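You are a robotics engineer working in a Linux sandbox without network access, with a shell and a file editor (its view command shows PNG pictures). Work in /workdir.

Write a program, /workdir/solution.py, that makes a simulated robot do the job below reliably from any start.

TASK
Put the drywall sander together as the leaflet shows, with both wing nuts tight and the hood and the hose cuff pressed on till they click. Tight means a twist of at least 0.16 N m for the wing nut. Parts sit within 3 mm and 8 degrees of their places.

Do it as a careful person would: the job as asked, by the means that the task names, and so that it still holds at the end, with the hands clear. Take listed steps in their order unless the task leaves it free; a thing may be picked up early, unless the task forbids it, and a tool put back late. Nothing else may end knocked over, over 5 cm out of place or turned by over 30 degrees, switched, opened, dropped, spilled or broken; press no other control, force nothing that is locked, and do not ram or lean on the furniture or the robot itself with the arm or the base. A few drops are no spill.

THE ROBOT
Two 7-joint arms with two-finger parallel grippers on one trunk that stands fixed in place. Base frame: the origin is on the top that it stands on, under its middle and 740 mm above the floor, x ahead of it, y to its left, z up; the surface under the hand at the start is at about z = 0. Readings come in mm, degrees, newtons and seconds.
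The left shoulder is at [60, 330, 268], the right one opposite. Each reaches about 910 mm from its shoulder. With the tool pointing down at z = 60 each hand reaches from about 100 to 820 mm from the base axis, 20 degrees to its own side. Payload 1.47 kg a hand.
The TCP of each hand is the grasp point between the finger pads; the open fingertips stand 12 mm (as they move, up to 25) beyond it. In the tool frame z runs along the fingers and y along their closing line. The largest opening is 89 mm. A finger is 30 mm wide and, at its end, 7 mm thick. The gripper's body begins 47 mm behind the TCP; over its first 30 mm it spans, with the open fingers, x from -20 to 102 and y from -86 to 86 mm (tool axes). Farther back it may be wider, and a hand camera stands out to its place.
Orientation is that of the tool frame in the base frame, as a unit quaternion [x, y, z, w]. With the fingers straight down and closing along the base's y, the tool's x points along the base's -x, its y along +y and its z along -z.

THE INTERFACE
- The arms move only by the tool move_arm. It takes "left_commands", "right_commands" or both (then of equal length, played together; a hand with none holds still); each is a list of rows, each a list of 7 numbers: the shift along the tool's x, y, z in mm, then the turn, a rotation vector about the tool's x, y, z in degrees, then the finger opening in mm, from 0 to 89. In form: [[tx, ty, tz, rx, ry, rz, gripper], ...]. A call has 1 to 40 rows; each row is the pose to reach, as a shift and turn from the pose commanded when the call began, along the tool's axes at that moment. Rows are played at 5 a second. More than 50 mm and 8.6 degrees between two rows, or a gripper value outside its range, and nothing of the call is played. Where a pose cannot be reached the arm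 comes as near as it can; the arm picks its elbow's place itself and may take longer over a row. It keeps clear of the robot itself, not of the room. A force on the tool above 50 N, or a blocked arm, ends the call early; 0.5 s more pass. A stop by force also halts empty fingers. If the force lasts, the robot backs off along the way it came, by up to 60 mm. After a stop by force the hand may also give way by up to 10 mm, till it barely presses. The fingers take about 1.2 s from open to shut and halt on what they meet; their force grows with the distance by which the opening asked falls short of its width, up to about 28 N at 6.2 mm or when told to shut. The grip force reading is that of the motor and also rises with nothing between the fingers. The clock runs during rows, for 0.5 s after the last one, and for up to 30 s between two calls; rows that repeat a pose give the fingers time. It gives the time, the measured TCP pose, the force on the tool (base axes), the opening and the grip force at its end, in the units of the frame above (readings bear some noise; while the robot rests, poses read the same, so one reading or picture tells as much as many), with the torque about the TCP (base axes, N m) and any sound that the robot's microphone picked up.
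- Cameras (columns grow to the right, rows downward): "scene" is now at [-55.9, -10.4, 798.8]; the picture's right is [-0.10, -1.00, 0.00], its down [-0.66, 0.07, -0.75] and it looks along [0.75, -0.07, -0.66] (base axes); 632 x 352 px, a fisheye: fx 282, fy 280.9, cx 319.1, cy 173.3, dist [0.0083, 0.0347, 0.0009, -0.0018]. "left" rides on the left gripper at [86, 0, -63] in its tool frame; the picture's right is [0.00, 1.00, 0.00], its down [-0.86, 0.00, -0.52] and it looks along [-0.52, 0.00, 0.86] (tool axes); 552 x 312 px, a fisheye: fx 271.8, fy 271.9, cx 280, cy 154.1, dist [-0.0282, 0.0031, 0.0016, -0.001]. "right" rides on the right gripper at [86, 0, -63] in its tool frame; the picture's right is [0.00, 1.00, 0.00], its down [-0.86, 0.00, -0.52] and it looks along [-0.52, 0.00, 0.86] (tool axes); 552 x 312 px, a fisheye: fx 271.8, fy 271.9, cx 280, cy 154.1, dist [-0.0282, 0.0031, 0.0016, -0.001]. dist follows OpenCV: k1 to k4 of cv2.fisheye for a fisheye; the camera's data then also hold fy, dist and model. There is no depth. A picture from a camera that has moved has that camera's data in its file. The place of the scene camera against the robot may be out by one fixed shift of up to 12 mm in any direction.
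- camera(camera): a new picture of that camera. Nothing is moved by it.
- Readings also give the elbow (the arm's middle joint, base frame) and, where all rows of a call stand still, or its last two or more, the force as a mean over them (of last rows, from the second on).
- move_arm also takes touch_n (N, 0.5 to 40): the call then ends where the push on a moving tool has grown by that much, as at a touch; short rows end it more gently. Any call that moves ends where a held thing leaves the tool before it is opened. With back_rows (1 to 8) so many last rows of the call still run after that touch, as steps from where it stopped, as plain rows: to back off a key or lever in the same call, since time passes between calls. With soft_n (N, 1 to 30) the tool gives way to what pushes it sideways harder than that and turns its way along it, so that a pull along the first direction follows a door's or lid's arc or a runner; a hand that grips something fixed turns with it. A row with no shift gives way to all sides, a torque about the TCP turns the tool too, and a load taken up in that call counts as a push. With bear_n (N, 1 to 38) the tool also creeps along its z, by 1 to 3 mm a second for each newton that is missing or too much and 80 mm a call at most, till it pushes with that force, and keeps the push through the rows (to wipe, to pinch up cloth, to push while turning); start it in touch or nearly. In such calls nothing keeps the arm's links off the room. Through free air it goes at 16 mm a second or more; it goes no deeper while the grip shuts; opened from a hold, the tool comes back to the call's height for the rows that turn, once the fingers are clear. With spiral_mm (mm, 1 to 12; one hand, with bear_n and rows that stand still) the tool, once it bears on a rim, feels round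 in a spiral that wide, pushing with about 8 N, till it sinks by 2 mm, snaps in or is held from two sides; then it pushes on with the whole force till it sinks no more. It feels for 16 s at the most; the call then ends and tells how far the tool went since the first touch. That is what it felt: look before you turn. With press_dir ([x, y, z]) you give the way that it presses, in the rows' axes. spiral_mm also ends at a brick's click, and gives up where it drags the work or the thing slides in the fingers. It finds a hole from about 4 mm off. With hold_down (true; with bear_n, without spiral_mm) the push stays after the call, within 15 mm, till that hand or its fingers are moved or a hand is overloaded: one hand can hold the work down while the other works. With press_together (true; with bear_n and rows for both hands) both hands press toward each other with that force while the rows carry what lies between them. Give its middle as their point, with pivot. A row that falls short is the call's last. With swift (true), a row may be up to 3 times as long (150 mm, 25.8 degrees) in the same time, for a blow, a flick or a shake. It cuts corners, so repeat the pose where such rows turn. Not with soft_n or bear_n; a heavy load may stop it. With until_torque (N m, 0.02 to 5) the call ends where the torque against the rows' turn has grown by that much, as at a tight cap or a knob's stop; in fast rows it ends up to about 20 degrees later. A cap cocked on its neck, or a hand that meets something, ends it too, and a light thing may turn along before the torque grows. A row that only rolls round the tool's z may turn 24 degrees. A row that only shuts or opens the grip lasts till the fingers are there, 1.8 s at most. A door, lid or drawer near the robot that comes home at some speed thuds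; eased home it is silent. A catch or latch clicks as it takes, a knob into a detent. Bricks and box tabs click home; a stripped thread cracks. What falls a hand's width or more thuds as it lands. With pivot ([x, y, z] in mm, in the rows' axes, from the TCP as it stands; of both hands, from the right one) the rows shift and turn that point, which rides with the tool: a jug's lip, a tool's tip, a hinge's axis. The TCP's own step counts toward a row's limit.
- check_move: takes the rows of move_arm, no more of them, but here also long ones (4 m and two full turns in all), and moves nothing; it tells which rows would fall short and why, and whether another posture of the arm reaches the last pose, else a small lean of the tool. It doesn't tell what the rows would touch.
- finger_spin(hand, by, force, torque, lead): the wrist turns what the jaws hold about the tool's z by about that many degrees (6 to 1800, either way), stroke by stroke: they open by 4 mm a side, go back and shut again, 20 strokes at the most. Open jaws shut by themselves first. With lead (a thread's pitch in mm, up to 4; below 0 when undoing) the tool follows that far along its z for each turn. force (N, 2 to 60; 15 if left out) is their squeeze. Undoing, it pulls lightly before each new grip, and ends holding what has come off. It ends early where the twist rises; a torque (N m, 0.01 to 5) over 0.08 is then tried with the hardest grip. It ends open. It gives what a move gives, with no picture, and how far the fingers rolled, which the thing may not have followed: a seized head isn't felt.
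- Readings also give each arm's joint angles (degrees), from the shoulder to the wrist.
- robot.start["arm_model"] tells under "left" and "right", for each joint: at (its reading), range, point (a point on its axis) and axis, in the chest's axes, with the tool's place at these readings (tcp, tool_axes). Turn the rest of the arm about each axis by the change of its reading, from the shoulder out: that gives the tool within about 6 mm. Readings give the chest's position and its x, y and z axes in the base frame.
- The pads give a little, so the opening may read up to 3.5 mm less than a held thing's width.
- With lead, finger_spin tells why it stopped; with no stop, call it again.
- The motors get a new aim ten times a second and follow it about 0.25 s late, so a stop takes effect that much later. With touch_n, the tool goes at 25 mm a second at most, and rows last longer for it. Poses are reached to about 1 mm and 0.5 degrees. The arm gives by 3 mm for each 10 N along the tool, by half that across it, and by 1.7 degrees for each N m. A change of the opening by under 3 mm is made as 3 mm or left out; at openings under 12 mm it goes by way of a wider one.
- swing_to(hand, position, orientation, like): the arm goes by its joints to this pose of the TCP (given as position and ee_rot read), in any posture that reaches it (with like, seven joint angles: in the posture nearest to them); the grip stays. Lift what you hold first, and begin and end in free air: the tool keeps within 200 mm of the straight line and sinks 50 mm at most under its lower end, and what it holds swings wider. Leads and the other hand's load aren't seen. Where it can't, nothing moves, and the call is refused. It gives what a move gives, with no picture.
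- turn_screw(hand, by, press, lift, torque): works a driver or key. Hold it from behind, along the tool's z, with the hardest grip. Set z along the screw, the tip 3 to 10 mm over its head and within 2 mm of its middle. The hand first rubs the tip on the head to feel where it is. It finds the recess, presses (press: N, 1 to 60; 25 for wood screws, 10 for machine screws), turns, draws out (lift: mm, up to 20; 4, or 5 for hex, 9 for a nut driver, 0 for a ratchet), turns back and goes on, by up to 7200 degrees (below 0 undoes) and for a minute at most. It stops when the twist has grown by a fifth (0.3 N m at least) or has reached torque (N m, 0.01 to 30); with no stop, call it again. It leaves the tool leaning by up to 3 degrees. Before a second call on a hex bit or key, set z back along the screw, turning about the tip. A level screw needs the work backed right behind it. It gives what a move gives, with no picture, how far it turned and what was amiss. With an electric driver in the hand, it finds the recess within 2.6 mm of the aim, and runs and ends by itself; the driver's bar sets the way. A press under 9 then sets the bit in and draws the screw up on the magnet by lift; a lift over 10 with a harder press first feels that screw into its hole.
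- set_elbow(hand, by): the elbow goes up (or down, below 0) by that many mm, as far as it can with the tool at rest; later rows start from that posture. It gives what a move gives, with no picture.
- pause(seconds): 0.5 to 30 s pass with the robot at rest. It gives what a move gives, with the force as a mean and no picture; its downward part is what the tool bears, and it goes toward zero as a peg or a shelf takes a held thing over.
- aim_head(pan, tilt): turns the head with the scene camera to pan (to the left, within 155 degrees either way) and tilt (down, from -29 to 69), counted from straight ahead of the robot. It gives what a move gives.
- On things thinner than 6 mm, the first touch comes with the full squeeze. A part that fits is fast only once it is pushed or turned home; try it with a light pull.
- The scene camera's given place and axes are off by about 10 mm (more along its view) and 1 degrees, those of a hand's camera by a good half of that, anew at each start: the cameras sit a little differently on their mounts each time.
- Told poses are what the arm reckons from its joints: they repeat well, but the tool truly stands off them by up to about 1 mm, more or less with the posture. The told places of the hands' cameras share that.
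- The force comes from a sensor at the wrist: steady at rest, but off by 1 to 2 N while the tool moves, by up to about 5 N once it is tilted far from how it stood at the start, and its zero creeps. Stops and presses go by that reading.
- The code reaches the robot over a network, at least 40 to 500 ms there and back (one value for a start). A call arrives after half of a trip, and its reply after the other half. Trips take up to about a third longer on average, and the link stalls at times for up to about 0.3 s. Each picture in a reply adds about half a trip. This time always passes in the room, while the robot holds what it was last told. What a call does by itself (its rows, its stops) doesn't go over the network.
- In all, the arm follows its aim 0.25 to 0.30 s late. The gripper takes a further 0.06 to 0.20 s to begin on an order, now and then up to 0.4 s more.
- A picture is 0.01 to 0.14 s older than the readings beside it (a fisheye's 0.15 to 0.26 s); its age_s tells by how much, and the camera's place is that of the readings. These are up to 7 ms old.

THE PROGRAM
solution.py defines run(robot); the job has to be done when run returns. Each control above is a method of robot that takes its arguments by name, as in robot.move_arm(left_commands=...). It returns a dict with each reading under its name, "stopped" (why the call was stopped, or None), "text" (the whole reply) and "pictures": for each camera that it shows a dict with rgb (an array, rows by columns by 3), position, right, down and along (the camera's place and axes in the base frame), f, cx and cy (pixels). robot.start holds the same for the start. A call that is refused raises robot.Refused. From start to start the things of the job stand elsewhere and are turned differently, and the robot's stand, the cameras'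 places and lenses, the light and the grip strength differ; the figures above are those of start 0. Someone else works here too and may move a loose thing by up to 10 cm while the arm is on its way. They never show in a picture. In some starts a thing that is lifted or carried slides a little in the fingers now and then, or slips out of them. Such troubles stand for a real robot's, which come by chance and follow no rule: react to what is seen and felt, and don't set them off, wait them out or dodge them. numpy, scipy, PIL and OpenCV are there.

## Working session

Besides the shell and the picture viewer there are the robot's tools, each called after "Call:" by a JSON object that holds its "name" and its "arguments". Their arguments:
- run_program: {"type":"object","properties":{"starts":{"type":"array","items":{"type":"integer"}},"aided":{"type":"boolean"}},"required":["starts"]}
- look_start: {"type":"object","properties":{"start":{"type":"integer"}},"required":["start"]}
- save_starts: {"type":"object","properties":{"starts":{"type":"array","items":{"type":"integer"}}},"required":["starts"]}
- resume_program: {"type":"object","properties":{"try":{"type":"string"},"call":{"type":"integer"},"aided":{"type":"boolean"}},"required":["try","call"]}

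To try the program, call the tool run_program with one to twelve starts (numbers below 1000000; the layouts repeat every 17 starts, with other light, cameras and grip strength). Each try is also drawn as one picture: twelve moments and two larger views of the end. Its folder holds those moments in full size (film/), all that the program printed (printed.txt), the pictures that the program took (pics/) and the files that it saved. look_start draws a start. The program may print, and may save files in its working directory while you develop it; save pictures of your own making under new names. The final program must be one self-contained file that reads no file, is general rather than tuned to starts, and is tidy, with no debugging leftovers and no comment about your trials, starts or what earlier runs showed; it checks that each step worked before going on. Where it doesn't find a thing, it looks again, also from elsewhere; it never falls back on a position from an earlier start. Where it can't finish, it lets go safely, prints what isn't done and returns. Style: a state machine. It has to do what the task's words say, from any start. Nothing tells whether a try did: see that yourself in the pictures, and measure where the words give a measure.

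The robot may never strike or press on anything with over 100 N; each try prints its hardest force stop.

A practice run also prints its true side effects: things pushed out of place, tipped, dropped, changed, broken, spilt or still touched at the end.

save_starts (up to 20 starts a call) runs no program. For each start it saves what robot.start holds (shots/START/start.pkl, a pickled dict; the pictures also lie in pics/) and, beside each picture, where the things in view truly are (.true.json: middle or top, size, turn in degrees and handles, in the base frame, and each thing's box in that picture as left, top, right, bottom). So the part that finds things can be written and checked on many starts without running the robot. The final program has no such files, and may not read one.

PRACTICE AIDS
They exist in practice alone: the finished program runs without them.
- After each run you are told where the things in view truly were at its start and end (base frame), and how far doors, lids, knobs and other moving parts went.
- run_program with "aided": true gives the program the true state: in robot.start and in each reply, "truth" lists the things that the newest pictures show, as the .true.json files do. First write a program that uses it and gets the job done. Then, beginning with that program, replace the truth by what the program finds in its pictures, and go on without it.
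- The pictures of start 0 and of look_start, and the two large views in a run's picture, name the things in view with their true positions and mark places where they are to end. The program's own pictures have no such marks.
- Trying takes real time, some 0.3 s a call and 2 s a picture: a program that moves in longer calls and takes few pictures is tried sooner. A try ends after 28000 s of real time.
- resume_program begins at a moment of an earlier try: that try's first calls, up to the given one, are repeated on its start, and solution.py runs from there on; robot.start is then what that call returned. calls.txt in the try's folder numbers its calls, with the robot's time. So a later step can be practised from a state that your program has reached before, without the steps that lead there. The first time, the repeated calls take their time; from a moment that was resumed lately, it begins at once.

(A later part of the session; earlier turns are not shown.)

Call:
{"name": "run_program", "arguments": {"starts": [0,1,2,3,4,5,6,7,8], "aided": true}}

```text
start 0: the program ran to its end; ended at 172 s after 107 calls; force stops 0; side effects: none; picture: runs/037_start0/film.png
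truly, at the start (base frame, mm): sander plate middle [397.0, 150.0, 17.0], turned -70.0 degrees; clamp bar middle [405.0, -115.0, 11.0], turned -90.0 degrees; dust grid middle [301.0, 474.0, 17.0], turned -92.0 degrees; clamp bar middle [414.0, -167.0, 11.0], turned 72.0 degrees; suction ring middle [424.0, -230.0, 15.0], turned 178.0 degrees; wing nut middle [214.0, -248.0, 8.0], turned 53.0 degrees; sander hood middle [406.0, 471.0, 46.0], turned -92.0 degrees; wing nut middle [269.0, -168.0, 13.0], turned 95.0 degrees; hose cuff middle [281.0, -261.0, 26.0], turned 77.0 degrees; sander hood board middle [361.0, 472.0, 6.0], turned -92.0 degrees; sander parts board middle [360.0, -185.0, 6.0], turned -90.0 degrees; sander leaflet middle [608.0, 202.0, 133.0], turned -88.0 degrees
truly, at the end (base frame, mm): sander plate middle [397.0, 150.0, 17.0], turned -70.0 degrees; clamp bar middle [405.0, -115.0, 11.0], turned -90.0 degrees; dust grid middle [301.0, 474.0, 17.0], turned -92.0 degrees; clamp bar middle [414.0, -167.0, 11.0], turned 72.0 degrees; suction ring middle [424.0, -230.0, 15.0], turned 178.0 degrees; wing nut middle [214.0, -248.0, 8.0], turned 53.0 degrees; sander hood middle [406.0, 471.0, 46.0], turned -92.0 degrees; wing nut middle [269.0, -168.0, 13.0], turned 95.0 degrees; hose cuff middle [281.0, -261.0, 26.0], turned 77.0 degrees; sander parts board middle [360.0, -185.0, 6.0], turned -90.0 degrees; orange crew t-shirt middle [192.0, 843.0, 44.0], its own corners (two of the hem, then the upper outer ends) [[98.0, 835.0, 3.0], [202.0, 862.0, 2.0], [111.0, 714.0, 12.0], [123.0, 902.0, 1.0]], the middle of its top edge [302.0, 811.0, 4.0], 12% lying open; sander hood board middle [361.0, 472.0, 6.0], turned -92.0 degrees
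   blocked: no clear way for the left arm [-70.9 -10.    5.2 114.9   1.2  75.1 149.2] [301.2  50.  301.6] [ 0. 31. -0.] -0.0
[112s cpu8 #69] mount left [-2.5  0.5  3.2] [-0.06, -0.44, 0.22] rms 0.24 9
[134s cpu9 #83] mount right [  3.1   0.5 -10.1] [-0.19, -0.31, 0.15] rms 0.23 9
[134s cpu15 #83] surveyed [] 2
[148s cpu16 #89] measured r wing nut [ 213.3 -247.1    7.2] yaw -51.9 tilt 91 err [-0.7  0.9 -0.8] true yaw 53.0 tilt 90 match 0.9
[166s cpu17 #101] measured r wing nut [ 268.7 -166.8   13.5] yaw -85.8 tilt 90 err [-0.3  1.2  0.5] true yaw 95.0 tilt 90 match 0.86
   blocked: the right arm has no posture for that pose [  5.6 -47.5  48.8 165.9   7.1  58.8 101.5] [ 269.7 -259.2  138.5] [ -1.3 -14.9   0. ] 174.89386744023216
[172s cpu18 #107] measured r hose cuff [ 280.1 -259.8   25.9] yaw -30.8 tilt 94 err [-0.9  1.2 -0.1] true yaw 77.0 tilt 94 match 0.88
swings 13

start 1: the program crashed; ended at 59 s after 37 calls; force stops 0; side effects: none; picture: runs/037_start1/film.png
truly, at the start (base frame, mm): sander plate middle [276.0, 95.0, 17.0], turned -132.0 degrees; clamp bar middle [351.0, -158.0, 11.0], turned -89.0 degrees; dust grid middle [254.0, 382.0, 17.0], turned -85.0 degrees; clamp bar middle [353.0, -228.0, 11.0], turned -89.0 degrees; suction ring middle [402.0, -292.0, 15.0], turned 82.0 degrees; wing nut middle [147.0, -211.0, 8.0], turned -49.0 degrees; sander hood middle [358.0, 391.0, 46.0], turned -85.0 degrees; wing nut middle [206.0, -276.0, 13.0], turned -85.0 degrees; hose cuff middle [277.0, -320.0, 26.0], turned 20.0 degrees; sander hood board middle [313.0, 387.0, 6.0], turned -85.0 degrees; sander leaflet middle [569.0, 93.0, 133.0], turned -87.0 degrees; sander parts board middle [308.0, -229.0, 6.0], turned -89.0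 degrees
truly, at the end (base frame, mm): sander plate middle [276.0, 95.0, 17.0], turned -132.0 degrees; clamp bar middle [351.0, -158.0, 11.0], turned -89.0 degrees; dust grid middle [254.0, 382.0, 17.0], turned -85.0 degrees; clamp bar middle [353.0, -228.0, 11.0], turned -89.0 degrees; suction ring middle [402.0, -292.0, 15.0], turned 82.0 degrees; wing nut middle [147.0, -211.0, 8.0], turned -49.0 degrees; sander hood middle [358.0, 391.0, 46.0], turned -85.0 degrees; wing nut middle [206.0, -276.0, 13.0], turned -85.0 degrees; hose cuff middle [277.0, -320.0, 26.0], turned 20.0 degrees; sander leaflet middle [569.0, 93.0, 133.0], turned -87.0 degrees; sander hood board middle [313.0, 387.0, 6.0], turned -85.0 degrees
   STOP 58.8 stopped in row 19 (left hand): the arm was blocked; the commanded pose is now the measured one
swings 4
Traceback (most recent call last):
  File "solution.py", line 1657, in run
    DBG['state']='survey'; e.survey(); say(c,'surveyed',[t.shape.name for t in c.room.things if t.place is None],len(c.room.all(BOARD)))
                           ~~~~~~~~^^
  File "solution.py", line 1459, in survey
    pictures = self.sweep(scatter)
  File "solution.py", line 1452, in sweep
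    pictures.append(self.look(arm, at, (0, 20, -20, 45, -45, 180), [90], [400]))
                    ~~~~~~~~~^^^^^^^^^^^^^^^^^^^^^^^^^^^^^^^^^^^^^^^^^^^^^^^^^^
  File "solution.py", line 1435, in look
    arm.travel_to_any([view_pose(at, yaw, elevation, distance)
    ~~~~~~~~~~~~~~~~~^^^^^^^^^^^^^^^^^^^^^^^^^^^^^^^^^^^^^^^^^
  File "solution.py", line 1161, in travel_to_any
    return self.travel(goal, rest=rest)
           ~~~~~~~~~~~^^^^^^^^^^^^^^^^^
  File "solution.py", line 1622, in travel
    try: return _trav(a,goal,then,rest)
                ~~~~~^^^^^^^^^^^^^^^^^^
  File "solution.py", line 1087, in travel
    return self.finish(path, rest)
           ~~~~~~~~~~~^^^^^^^^^^^^
  File "solution.py", line 1617, in finish
    pred=a.chain.follow(a.joints[None],path)[-1,0]; _fin(a,path,rest)
                                                    ~~~~^^^^^^^^^^^^^
  File "solution.py", line 1144, in finish
    raise Setback(f"the {self.name} arm did not arrive: {stopped or 'it fell short'}")
<run_path>.Setback: the left arm did not arrive: stopped in row 19 (left hand): the arm was blocked; the commanded pose is now the measured one

start 2: the program crashed; ended at 76 s after 47 calls; force stops 0; side effects: none; picture: runs/037_start2/film.png
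truly, at the start (base frame, mm): sander plate middle [271.0, 117.0, 17.0], turned -170.0 degrees; clamp bar middle [361.0, -193.0, 11.0], turned 175.0 degrees; dust grid middle [258.0, 317.0, 17.0], turned -111.0 degrees; clamp bar middle [351.0, -267.0, 11.0], turned -86.0 degrees; suction ring middle [280.0, -207.0, 15.0], turned -134.0 degrees; wing nut middle [177.0, -320.0, 8.0], turned -118.0 degrees; sander hood middle [357.0, 361.0, 46.0], turned -86.0 degrees; wing nut middle [216.0, -283.0, 14.0], turned -162.0 degrees; hose cuff middle [248.0, -357.0, 26.0], turned 18.0 degrees; sander leaflet middle [582.0, 30.0, 133.0], turned -89.0 degrees; sander hood board middle [313.0, 358.0, 6.0], turned -86.0 degrees; sander parts board middle [306.0, -270.0, 6.0], turned -86.0 degrees; finishing trowel middle [820.0, -300.0, 174.0], turned -90.0 degrees
truly, at the end (base frame, mm): sander plate middle [271.0, 117.0, 17.0], turned -170.0 degrees; clamp bar middle [361.0, -193.0, 11.0], turned 175.0 degrees; dust grid middle [258.0, 317.0, 17.0], turned -111.0 degrees; clamp bar middle [351.0, -267.0, 11.0], turned -86.0 degrees; suction ring middle [280.0, -207.0, 15.0], turned -134.0 degrees; wing nut middle [177.0, -320.0, 8.0], turned -118.0 degrees; sander hood middle [357.0, 361.0, 46.0], turned -86.0 degrees; wing nut middle [216.0, -283.0, 14.0], turned -162.0 degrees; hose cuff middle [248.0, -357.0, 26.0], turned 18.0 degrees; sander leaflet middle [582.0, 30.0, 133.0], turned -89.0 degrees; sander hood board middle [313.0, 358.0, 6.0], turned -86.0 degrees
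   check: (row 40: the arm would meet the robot's body; short by 1.0 mm and 56.0 degrees; another posture of the arm reaches the last pose)
   STOP 76.2 stopped in row 19 (left hand): the arm was blocked (hand on something outside); the commanded pose is now the measured one
swings 10
Traceback (most recent call last):
  File "solution.py", line 1657, in run
    DBG['state']='survey'; e.survey(); say(c,'surveyed',[t.shape.name for t in c.room.things if t.place is None],len(c.room.all(BOARD)))
                           ~~~~~~~~^^
  File "solution.py", line 1459, in survey
    pictures = self.sweep(scatter)
  File "solution.py", line 1452, in sweep
    pictures.append(self.look(arm, at, (0, 20, -20, 45, -45, 180), [90], [400]))
                    ~~~~~~~~~^^^^^^^^^^^^^^^^^^^^^^^^^^^^^^^^^^^^^^^^^^^^^^^^^^
  File "solution.py", line 1435, in look
    arm.travel_to_any([view_pose(at, yaw, elevation, distance)
    ~~~~~~~~~~~~~~~~~^^^^^^^^^^^^^^^^^^^^^^^^^^^^^^^^^^^^^^^^^
  File "solution.py", line 1161, in travel_to_any
    return self.travel(goal, rest=rest)
           ~~~~~~~~~~~^^^^^^^^^^^^^^^^^
  File "solution.py", line 1622, in travel
    try: return _trav(a,goal,then,rest)
                ~~~~~^^^^^^^^^^^^^^^^^^
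  File "solution.py", line 1087, in travel
    return self.finish(path, rest)
           ~~~~~~~~~~~^^^^^^^^^^^^
  File "solution.py", line 1617, in finish
    pred=a.chain.follow(a.joints[None],path)[-1,0]; _fin(a,path,rest)
                                                    ~~~~^^^^^^^^^^^^^
  File "solution.py", line 1144, in finish
    raise Setback(f"the {self.name} arm did not arrive: {stopped or 'it fell short'}")
<run_path>.Setback: the left arm did not arrive: stopped in row 19 (left hand): the arm was blocked (hand on something outside); the commanded pose is now the measured one

start 3: the program crashed; ended at 89 s after 51 calls; force stops 0; side effects: none; picture: runs/037_start3/film.png
truly, at the start (base frame, mm): sander plate middle [292.0, 183.0, 17.0], turned 69.0 degrees; clamp bar middle [297.0, -78.0, 11.0], turned -87.0 degrees; dust grid middle [200.0, 475.0, 17.0], turned -90.0 degrees; clamp bar middle [301.0, -148.0, 11.0], turned -87.0 degrees; suction ring middle [270.0, -212.0, 15.0], turned -109.0 degrees; wing nut middle [121.0, -211.0, 8.0], turned -145.0 degrees; sander hood middle [316.0, 441.0, 32.0], turned 88.0 degrees; wing nut middle [195.0, -118.0, 14.0], turned -149.0 degrees; hose cuff middle [209.0, -227.0, 36.0], turned -87.0 degrees; sander leaflet middle [515.0, 114.0, 133.0], turned -85.0 degrees; sander hood board middle [260.0, 475.0, 6.0], turned -90.0 degrees; sander parts board middle [256.0, -150.0, 6.0], turned -87.0 degrees
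truly, at the end (base frame, mm): sander plate middle [292.0, 183.0, 17.0], turned 69.0 degrees; clamp bar middle [297.0, -78.0, 11.0], turned -87.0 degrees; dust grid middle [200.0, 475.0, 17.0], turned -90.0 degrees; clamp bar middle [301.0, -148.0, 11.0], turned -87.0 degrees; suction ring middle [270.0, -212.0, 15.0], turned -109.0 degrees; wing nut middle [121.0, -211.0, 8.0], turned -145.0 degrees; sander hood middle [316.0, 441.0, 32.0], turned 88.0 degrees; wing nut middle [195.0, -118.0, 14.0], turned -149.0 degrees; hose cuff middle [209.0, -227.0, 36.0], turned -87.0 degrees; sander leaflet middle [515.0, 114.0, 133.0], turned -85.0 degrees; sander hood board middle [260.0, 475.0, 6.0], turned -90.0 degrees
   STOP 89.1 stopped in row 17 (left hand): the arm was blocked (hand on something outside); the commanded pose is now the measured one
swings 10
Traceback (most recent call last):
  File "solution.py", line 1657, in run
    DBG['state']='survey'; e.survey(); say(c,'surveyed',[t.shape.name for t in c.room.things if t.place is None],len(c.room.all(BOARD)))
                           ~~~~~~~~^^
  File "solution.py", line 1459, in survey
    pictures = self.sweep(scatter)
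  File "solution.py", line 1452, in sweep
    pictures.append(self.look(arm, at, (0, 20, -20, 45, -45, 180), [90], [400]))
                    ~~~~~~~~~^^^^^^^^^^^^^^^^^^^^^^^^^^^^^^^^^^^^^^^^^^^^^^^^^^
  File "solution.py", line 1435, in look
    arm.travel_to_any([view_pose(at, yaw, elevation, distance)
    ~~~~~~~~~~~~~~~~~^^^^^^^^^^^^^^^^^^^^^^^^^^^^^^^^^^^^^^^^^
  File "solution.py", line 1161, in travel_to_any
    return self.travel(goal, rest=rest)
           ~~~~~~~~~~~^^^^^^^^^^^^^^^^^
  File "solution.py", line 1622, in travel
    try: return _trav(a,goal,then,rest)
                ~~~~~^^^^^^^^^^^^^^^^^^
  File "solution.py", line 1093, in travel
    return self.finish(path[index:], rest)
           ~~~~~~~~~~~^^^^^^^^^^^^^^^^^^^^
  File "solution.py", line 1617, in finish
    pred=a.chain.follow(a.joints[None],path)[-1,0]; _fin(a,path,rest)
                                                    ~~~~^^^^^^^^^^^^^
  File "solution.py", line 1144, in finish
    raise Setback(f"the {self.name} arm did not arrive: {stopped or 'it fell short'}")
<run_path>.Setback: the left arm did not arrive: stopped in row 17 (left hand): the arm was blocked (hand on something outside); the commanded pose is now the measured one

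start 4: the program crashed; ended at 71 s after 49 calls; force stops 0; side effects: none; picture: runs/037_start4/film.png
truly, at the start (base frame, mm): sander plate middle [253.0, 145.0, 17.0], turned -160.0 degrees; clamp bar middle [315.0, -75.0, 11.0], turned -85.0 degrees; dust grid middle [259.0, 465.0, 17.0], turned -87.0 degrees; clamp bar middle [389.0, -80.0, 11.0], turned -180.0 degrees; suction ring middle [325.0, -197.0, 15.0], turned -132.0 degrees; wing nut middle [156.0, -150.0, 8.0], turned -52.0 degrees; sander hood middle [363.0, 471.0, 46.0], turned -87.0 degrees; wing nut middle [228.0, -94.0, 13.0], turned 27.0 degrees; hose cuff middle [257.0, -183.0, 26.0], turned 42.0 degrees; sander leaflet middle [571.0, 105.0, 133.0], turned -92.0 degrees; sander parts board middle [310.0, -135.0, 6.0], turned -90.0 degrees; sander hood board middle [319.0, 468.0, 6.0], turned -87.0 degrees; finishing trowel middle [820.0, -200.0, 174.0], turned -90.0 degrees
truly, at the end (base frame, mm): sander plate middle [253.0, 145.0, 17.0], turned -160.0 degrees; clamp bar middle [315.0, -75.0, 11.0], turned -85.0 degrees; dust grid middle [259.0, 465.0, 17.0], turned -87.0 degrees; clamp bar middle [389.0, -80.0, 11.0], turned -180.0 degrees; suction ring middle [325.0, -197.0, 15.0], turned -132.0 degrees; wing nut middle [156.0, -150.0, 8.0], turned -52.0 degrees; sander hood middle [363.0, 471.0, 46.0], turned -87.0 degrees; wing nut middle [228.0, -94.0, 13.0], turned 27.0 degrees; hose cuff middle [257.0, -183.0, 26.0], turned 42.0 degrees; sander hood board middle [319.0, 468.0, 6.0], turned -87.0 degrees; sander leaflet middle [571.0, 105.0, 133.0], turned -92.0 degrees
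   STOP 71.2 stopped in row 6 (left hand): the arm was blocked (hand on something outside); the commanded pose is now the measured one
swings 9
Traceback (most recent call last):
  File "solution.py", line 1657, in run
    DBG['state']='survey'; e.survey(); say(c,'surveyed',[t.shape.name for t in c.room.things if t.place is None],len(c.room.all(BOARD)))
                           ~~~~~~~~^^
  File "solution.py", line 1459, in survey
    pictures = self.sweep(scatter)
  File "solution.py", line 1452, in sweep
    pictures.append(self.look(arm, at, (0, 20, -20, 45, -45, 180), [90], [400]))
                    ~~~~~~~~~^^^^^^^^^^^^^^^^^^^^^^^^^^^^^^^^^^^^^^^^^^^^^^^^^^
  File "solution.py", line 1435, in look
    arm.travel_to_any([view_pose(at, yaw, elevation, distance)
    ~~~~~~~~~~~~~~~~~^^^^^^^^^^^^^^^^^^^^^^^^^^^^^^^^^^^^^^^^^
  File "solution.py", line 1161, in travel_to_any
    return self.travel(goal, rest=rest)
           ~~~~~~~~~~~^^^^^^^^^^^^^^^^^
  File "solution.py", line 1622, in travel
    try: return _trav(a,goal,then,rest)
                ~~~~~^^^^^^^^^^^^^^^^^^
  File "solution.py", line 1093, in travel
    return self.finish(path[index:], rest)
           ~~~~~~~~~~~^^^^^^^^^^^^^^^^^^^^
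  File "solution.py", line 1617, in finish
    pred=a.chain.follow(a.joints[None],path)[-1,0]; _fin(a,path,rest)
                                                    ~~~~^^^^^^^^^^^^^
  File "solution.py", line 1144, in finish
    raise Setback(f"the {self.name} arm did not arrive: {stopped or 'it fell short'}")
<run_path>.Setback: the left arm did not arrive: stopped in row 6 (left hand): the arm was blocked (hand on something outside); the commanded pose is now the measured one

start 5: the program ran to its end; ended at 192 s after 118 calls; force stops 0; side effects: none; picture: runs/037_start5/film.png
truly, at the start (base frame, mm): sander plate middle [385.0, 167.0, 17.0], turned -58.0 degrees; clamp bar middle [408.0, -74.0, 11.0], turned -90.0 degrees; dust grid middle [309.0, 524.0, 17.0], turned -58.0 degrees; clamp bar middle [415.0, -191.0, 11.0], turned -83.0 degrees; suction ring middle [271.0, -242.0, 15.0], turned -7.0 degrees; wing nut middle [220.0, -142.0, 8.0], turned 45.0 degrees; sander hood middle [411.0, 511.0, 46.0], turned -85.0 degrees; wing nut middle [211.0, -211.0, 8.0], turned -112.0 degrees; hose cuff middle [354.0, -238.0, 26.0], turned 89.0 degrees; sander leaflet middle [618.0, 161.0, 133.0], turned -92.0 degrees; sander hood board middle [367.0, 507.0, 6.0], turned -85.0 degrees; sander parts board middle [363.0, -145.0, 6.0], turned -90.0 degrees; finishing trowel middle [870.0, -200.0, 174.0], turned -90.0 degrees
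truly, at the end (base frame, mm): sander plate middle [385.0, 167.0, 17.0], turned -58.0 degrees; clamp bar middle [408.0, -74.0, 11.0], turned -90.0 degrees; dust grid middle [309.0, 524.0, 17.0], turned -58.0 degrees; clamp bar middle [415.0, -191.0, 11.0], turned -83.0 degrees; suction ring middle [271.0, -242.0, 15.0], turned -7.0 degrees; wing nut middle [220.0, -142.0, 8.0], turned 45.0 degrees; sander hood middle [411.0, 511.0, 46.0], turned -85.0 degrees; wing nut middle [211.0, -211.0, 8.0], turned -112.0 degrees; hose cuff middle [354.0, -238.0, 26.0], turned 89.0 degrees; sander parts board middle [363.0, -145.0, 6.0], turned -90.0 degrees; orange crew t-shirt middle [192.0, 893.0, 44.0], its own corners (two of the hem, then the upper outer ends) [[98.0, 885.0, 3.0], [202.0, 912.0, 2.0], [111.0, 764.0, 12.0], [123.0, 952.0, 1.0]], the middle of its top edge [302.0, 861.0, 4.0], 12% lying open; sander hood board middle [367.0, 507.0, 6.0], turned -85.0 degrees
   check: (row 40: the arm would meet the robot's body; short by 1.0 mm and 59.0 degrees; another posture of the arm reaches the last pose)
   check: (row 36: the arm would meet the robot's body; short by 1.0 mm and 31.0 degrees; another posture of the arm reaches the last pose)
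[126s cpu8 #77] mount left [-4.2  3.1 14. ] [-0.15, -0.3, -0.33] rms 0.31 9
[151s cpu9 #94] mount right [1.  0.7 7.4] [-0.19, -0.99, 0.23] rms 0.34 9
[151s cpu15 #94] surveyed [] 2
[164s cpu16 #100] measured r wing nut [ 220.4 -142.     7.1] yaw -142.7 tilt 94 err [ 0.4 -0.  -0.9] true yaw 45.0 tilt 90 match 0.91
[170s cpu16 #106] measured r wing nut [ 211.6 -210.4    7.1] yaw 59.4 tilt 95 err [ 0.6  0.6 -0.9] true yaw -112.0 tilt 90 match 0.92
[191s cpu18 #118] measured r hose cuff [ 354.9 -237.9   25.8] yaw -161.1 tilt 94 err [ 0.9  0.1 -0.2] true yaw 89.0 tilt 94 match 0.86
swings 16

start 6: the program crashed; ended at 63 s after 41 calls; force stops 0; side effects: none; picture: runs/037_start6/film.png
truly, at the start (base frame, mm): sander plate middle [255.0, -156.0, 17.0], turned 126.0 degrees; clamp bar middle [344.0, -405.0, 11.0], turned -92.0 degrees; dust grid middle [254.0, 179.0, 17.0], turned -96.0 degrees; clamp bar middle [359.0, -478.0, 11.0], turned -97.0 degrees; suction ring middle [360.0, -554.0, 15.0], turned -97.0 degrees; wing nut middle [186.0, -438.0, 7.0], turned 87.0 degrees; sander hood middle [358.0, 167.0, 46.0], turned -96.0 degrees; wing nut middle [239.0, -432.0, 14.0], turned 168.0 degrees; hose cuff middle [276.0, -546.0, 26.0], turned -68.0 degrees; sander leaflet middle [566.0, 7.0, 133.0], turned -91.0 degrees; sander hood board middle [313.0, 172.0, 6.0], turned -96.0 degrees
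truly, at the end (base frame, mm): sander plate middle [255.0, -156.0, 17.0], turned 126.0 degrees; clamp bar middle [344.0, -405.0, 11.0], turned -92.0 degrees; dust grid middle [254.0, 179.0, 17.0], turned -96.0 degrees; clamp bar middle [359.0, -478.0, 11.0], turned -97.0 degrees; suction ring middle [360.0, -554.0, 15.0], turned -97.0 degrees; wing nut middle [186.0, -438.0, 7.0], turned 87.0 degrees; sander hood middle [358.0, 167.0, 46.0], turned -96.0 degrees; wing nut middle [239.0, -432.0, 14.0], turned 168.0 degrees; hose cuff middle [276.0, -546.0, 26.0], turned -68.0 degrees; sander leaflet middle [566.0, 7.0, 133.0], turned -91.0 degrees; sander hood board middle [313.0, 172.0, 6.0], turned -96.0 degrees; sander parts board middle [314.0, -473.0, 6.0], turned -97.0 degrees
   blocked: no clear way for the right arm [  22.3   14.8   -2.9   86.    11.3  108.6 -159.8] [ 441.2 -420.   301.6] [ 0. 31. -0.] -0.0
   blocked: no clear way for the right arm [-10.8 -13.6 -10.9 118.5 -13.3 103.9 159.8] [ 301.2 -270.   301.6] [ 0. 31. -0.] -0.0
   STOP 62.9 stopped in row 6 (left hand): the arm was blocked (hand on something outside); the commanded pose is now the measured one
swings 7
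Traceback (most recent call last):
  File "solution.py", line 1657, in run
    DBG['state']='survey'; e.survey(); say(c,'surveyed',[t.shape.name for t in c.room.things if t.place is None],len(c.room.all(BOARD)))
                           ~~~~~~~~^^
  File "solution.py", line 1459, in survey
    pictures = self.sweep(scatter)
  File "solution.py", line 1452, in sweep
    pictures.append(self.look(arm, at, (0, 20, -20, 45, -45, 180), [90], [400]))
                    ~~~~~~~~~^^^^^^^^^^^^^^^^^^^^^^^^^^^^^^^^^^^^^^^^^^^^^^^^^^
  File "solution.py", line 1435, in look
    arm.travel_to_any([view_pose(at, yaw, elevation, distance)
    ~~~~~~~~~~~~~~~~~^^^^^^^^^^^^^^^^^^^^^^^^^^^^^^^^^^^^^^^^^
  File "solution.py", line 1161, in travel_to_any
    return self.travel(goal, rest=rest)
           ~~~~~~~~~~~^^^^^^^^^^^^^^^^^
  File "solution.py", line 1622, in travel
    try: return _trav(a,goal,then,rest)
                ~~~~~^^^^^^^^^^^^^^^^^^
  File "solution.py", line 1093, in travel
    return self.finish(path[index:], rest)
           ~~~~~~~~~~~^^^^^^^^^^^^^^^^^^^^
  File "solution.py", line 1617, in finish
    pred=a.chain.follow(a.joints[None],path)[-1,0]; _fin(a,path,rest)
                                                    ~~~~^^^^^^^^^^^^^
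  File "solution.py", line 1144, in finish
    raise Setback(f"the {self.name} arm did not arrive: {stopped or 'it fell short'}")
<run_path>.Setback: the left arm did not arrive: stopped in row 6 (left hand): the arm was blocked (hand on something outside); the commanded pose is now the measured one

start 7: the program crashed; ended at 66 s after 31 calls; force stops 0; side effects: none; picture: runs/037_start7/film.png
truly, at the start (base frame, mm): sander plate middle [222.0, -103.0, 17.0], turned -89.0 degrees; clamp bar middle [226.0, -338.0, 11.0], turned -104.0 degrees; dust grid middle [200.0, 225.0, 17.0], turned -90.0 degrees; clamp bar middle [298.0, -399.0, 11.0], turned -83.0 degrees; suction ring middle [317.0, -472.0, 15.0], turned -83.0 degrees; wing nut middle [130.0, -469.0, 9.0], turned -174.0 degrees; sander hood middle [305.0, 225.0, 46.0], turned -90.0 degrees; wing nut middle [194.0, -422.0, 14.0], turned -140.0 degrees; hose cuff middle [212.0, -485.0, 36.0], turned -83.0 degrees; sander leaflet middle [515.0, -96.0, 133.0], turned -89.0 degrees
truly, at the end (base frame, mm): sander plate middle [222.0, -103.0, 17.0], turned -89.0 degrees; clamp bar middle [226.0, -338.0, 11.0], turned -104.0 degrees; dust grid middle [200.0, 225.0, 17.0], turned -90.0 degrees; clamp bar middle [298.0, -399.0, 11.0], turned -83.0 degrees; suction ring middle [317.0, -472.0, 15.0], turned -83.0 degrees; wing nut middle [130.0, -469.0, 9.0], turned -174.0 degrees; sander hood middle [305.0, 225.0, 46.0], turned -90.0 degrees; wing nut middle [194.0, -422.0, 14.0], turned -140.0 degrees; hose cuff middle [212.0, -485.0, 36.0], turned -83.0 degrees; sander leaflet middle [515.0, -96.0, 133.0], turned -89.0 degrees; sander hood board middle [260.0, 225.0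, 6.0], turned -90.0 degrees; sander parts board middle [254.0, -404.0, 6.0], turned -83.0 degrees
   STOP 66.0 stopped in row 4 (left hand): the arm was blocked (hand on something outside); the commanded pose is now the measured one
swings 2
Traceback (most recent call last):
  File "solution.py", line 1657, in run
    DBG['state']='survey'; e.survey(); say(c,'surveyed',[t.shape.name for t in c.room.things if t.place is None],len(c.room.all(BOARD)))
                           ~~~~~~~~^^
  File "solution.py", line 1459, in survey
    pictures = self.sweep(scatter)
  File "solution.py", line 1452, in sweep
    pictures.append(self.look(arm, at, (0, 20, -20, 45, -45, 180), [90], [400]))
                    ~~~~~~~~~^^^^^^^^^^^^^^^^^^^^^^^^^^^^^^^^^^^^^^^^^^^^^^^^^^
  File "solution.py", line 1435, in look
    arm.travel_to_any([view_pose(at, yaw, elevation, distance)
    ~~~~~~~~~~~~~~~~~^^^^^^^^^^^^^^^^^^^^^^^^^^^^^^^^^^^^^^^^^
  File "solution.py", line 1161, in travel_to_any
    return self.travel(goal, rest=rest)
           ~~~~~~~~~~~^^^^^^^^^^^^^^^^^
  File "solution.py", line 1622, in travel
    try: return _trav(a,goal,then,rest)
                ~~~~~^^^^^^^^^^^^^^^^^^
  File "solution.py", line 1087, in travel
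    return self.finish(path, rest)
           ~~~~~~~~~~~^^^^^^^^^^^^
  File "solution.py", line 1617, in finish
    pred=a.chain.follow(a.joints[None],path)[-1,0]; _fin(a,path,rest)
                                                    ~~~~^^^^^^^^^^^^^
  File "solution.py", line 1144, in finish
    raise Setback(f"the {self.name} arm did not arrive: {stopped or 'it fell short'}")
<run_path>.Setback: the left arm did not arrive: stopped in row 4 (left hand): the arm was blocked (hand on something outside); the commanded pose is now the measured one

start 8: the program crashed; ended at 58 s after 30 calls; force stops 0; side effects: none; picture: runs/037_start8/film.png
truly, at the start (base frame, mm): sander plate middle [233.0, 83.0, 17.0], turned -166.0 degrees; clamp bar middle [298.0, -176.0, 11.0], turned -84.0 degrees; dust grid middle [206.0, 340.0, 17.0], turned -88.0 degrees; clamp bar middle [306.0, -245.0, 11.0], turned -84.0 degrees; suction ring middle [358.0, -296.0, 15.0], turned -163.0 degrees; wing nut middle [203.0, -213.0, 14.0], turned -67.0 degrees; sander hood middle [322.0, 373.0, 32.0], turned 85.0 degrees; wing nut middle [187.0, -282.0, 14.0], turned -72.0 degrees; hose cuff middle [266.0, -314.0, 26.0], turned 101.0 degrees; sander leaflet middle [515.0, 48.0, 133.0], turned -91.0 degrees; sander parts board middle [261.0, -250.0, 6.0], turned -84.0 degrees; sander hood board middle [266.0, 342.0, 6.0], turned -88.0 degrees; finishing trowel middle [770.0, -300.0, 174.0], turned -90.0 degrees
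truly, at the end (base frame, mm): sander plate middle [233.0, 83.0, 17.0], turned -166.0 degrees; clamp bar middle [298.0, -176.0, 11.0], turned -84.0 degrees; dust grid middle [206.0, 340.0, 17.0], turned -88.0 degrees; clamp bar middle [306.0, -245.0, 11.0], turned -84.0 degrees; suction ring middle [358.0, -296.0, 15.0], turned -163.0 degrees; wing nut middle [203.0, -213.0, 14.0], turned -67.0 degrees; sander hood middle [322.0, 373.0, 32.0], turned 85.0 degrees; wing nut middle [187.0, -282.0, 14.0], turned -72.0 degrees; hose cuff middle [266.0, -314.0, 26.0], turned 101.0 degrees; sander hood board middle [266.0, 342.0, 6.0], turned -88.0 degrees; sander leaflet middle [515.0, 48.0, 133.0], turned -91.0 degrees
6  107.4  110.3] [ 298.8 -284.1  301.6] [10.6 29.1 -0. ] -19.999999999999993
   blocked: no clear way for the right arm [  63.5   57.1 -116.8  117.7   19.6  107.4  110.3] [ 289.2 -240.8  301.6] [-21.9  21.9   0. ] 45.00000000000001
   blocked: no clear way for the right arm [  63.5   57.1 -116.8  117.7   19.6  107.4  110.3] [ 289.2 -299.2  301.6] [21.9 21.9 -0. ] -45.00000000000001
   STOP 58.4 stopped in row 22 (left hand): the arm was blocked (hand on something outside); the commanded pose is now the measured one
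swings 2
Traceback (most recent call last):
  File "solution.py", line 1657, in run
    DBG['state']='survey'; e.survey(); say(c,'surveyed',[t.shape.name for t in c.room.things if t.place is None],len(c.room.all(BOARD)))
                           ~~~~~~~~^^
  File "solution.py", line 1459, in survey
    pictures = self.sweep(scatter)
  File "solution.py", line 1452, in sweep
    pictures.append(self.look(arm, at, (0, 20, -20, 45, -45, 180), [90], [400]))
                    ~~~~~~~~~^^^^^^^^^^^^^^^^^^^^^^^^^^^^^^^^^^^^^^^^^^^^^^^^^^
  File "solution.py", line 1435, in look
    arm.travel_to_any([view_pose(at, yaw, elevation, distance)
    ~~~~~~~~~~~~~~~~~^^^^^^^^^^^^^^^^^^^^^^^^^^^^^^^^^^^^^^^^^
  File "solution.py", line 1161, in travel_to_any
    return self.travel(goal, rest=rest)
           ~~~~~~~~~~~^^^^^^^^^^^^^^^^^
  File "solution.py", line 1622, in travel
    try: return _trav(a,goal,then,rest)
                ~~~~~^^^^^^^^^^^^^^^^^^
  File "solution.py", line 1090, in travel
    self.finish(path[:index + 1])
    ~~~~~~~~~~~^^^^^^^^^^^^^^^^^^
  File "solution.py", line 1617, in finish
    pred=a.chain.follow(a.joints[None],path)[-1,0]; _fin(a,path,rest)
                                                    ~~~~^^^^^^^^^^^^^
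  File "solution.py", line 1144, in finish
    raise Setback(f"the {self.name} arm did not arrive: {stopped or 'it fell short'}")
<run_path>.Setback: the left arm did not arrive: stopped in row 22 (left hand): the arm was blocked (hand on something outside); the commanded pose is now the measured one
```

```bash
cd /workdir; ls; wc -l src/* dev/*; ls runs | tail -12; cat runs/037_start1/printed.txt | head -60; tail -5 runs/037_start1/calls.txt
```

```text
dev
pics
runs
shots
solution.py
src
start0
   171 src/10_geometry.py
   135 src/20_parts.py
   453 src/25_vision.py
   429 src/30_arms.py
   224 src/40_grasps.py
   175 src/50_eyes.py
     3 dev/build.py
    43 dev/cal0.py
     1 dev/cal_r.npy
    47 dev/collect.py
    62 dev/debug.py
    43 dev/ds.py
    25 dev/e1.py
    11 dev/hand.py
    32 dev/kin0.py
    43 dev/lib0.py
    39 dev/mock.py
     7 dev/s0.py
    17 dev/s1.py
    13 dev/s2.py
    17 dev/s3.py
    19 dev/s4.py
    22 dev/s5.py
    11 dev/s6.py
    12 dev/show.py
    19 dev/t1.py
    20 dev/t2.py
    18 dev/t3.py
    14 dev/t4.py
    27 dev/v1.py
    12 dev/v2.py
    22 dev/v3.py
    56 dev/v4.py
    31 dev/vis.py
    39 dev/x1.py
    14 dev/x2.py
    17 dev/x3.py
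    11 dev/x4.py
    14 dev/x5.py
    21 dev/x6.py
    23 dev/x7.py
    19 dev/x8.py
    23 dev/x9.py
   105 dev/xlib.py
    10 dev/y1.py
  2569 total
034_start0
035_start0
036_start0
037_start0
037_start1
037_start2
037_start3
037_start4
037_start5
037_start6
037_start7
037_start8
   STOP 58.8 stopped in row 19 (left hand): the arm was blocked; the commanded pose is now the measured one
swings 4
Traceback (most recent call last):
  File "solution.py", line 1657, in run
    DBG['state']='survey'; e.survey(); say(c,'surveyed',[t.shape.name for t in c.room.things if t.place is None],len(c.room.all(BOARD)))
                           ~~~~~~~~^^
  File "solution.py", line 1459, in survey
    pictures = self.sweep(scatter)
  File "solution.py", line 1452, in sweep
    pictures.append(self.look(arm, at, (0, 20, -20, 45, -45, 180), [90], [400]))
                    ~~~~~~~~~^^^^^^^^^^^^^^^^^^^^^^^^^^^^^^^^^^^^^^^^^^^^^^^^^^
  File "solution.py", line 1435, in look
    arm.travel_to_any([view_pose(at, yaw, elevation, distance)
    ~~~~~~~~~~~~~~~~~^^^^^^^^^^^^^^^^^^^^^^^^^^^^^^^^^^^^^^^^^
  File "solution.py", line 1161, in travel_to_any
    return self.travel(goal, rest=rest)
           ~~~~~~~~~~~^^^^^^^^^^^^^^^^^
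  File "solution.py", line 1622, in travel
    try: return _trav(a,goal,then,rest)
                ~~~~~^^^^^^^^^^^^^^^^^^
  File "solution.py", line 1087, in travel
    return self.finish(path, rest)
           ~~~~~~~~~~~^^^^^^^^^^^^
  File "solution.py", line 1617, in finish
    pred=a.chain.follow(a.joints[None],path)[-1,0]; _fin(a,path,rest)
                                                    ~~~~^^^^^^^^^^^^^
  File "solution.py", line 1144, in finish
    raise Setback(f"the {self.name} arm did not arrive: {stopped or 'it fell short'}")
<run_path>.Setback: the left arm did not arrive: stopped in row 19 (left hand): the arm was blocked; the commanded pose is now the measured one
33 52.1 s check_move
34 53.9 s move_arm
35 54.1 s camera
36 54.4 s check_move
37 58.8 s move_arm
```

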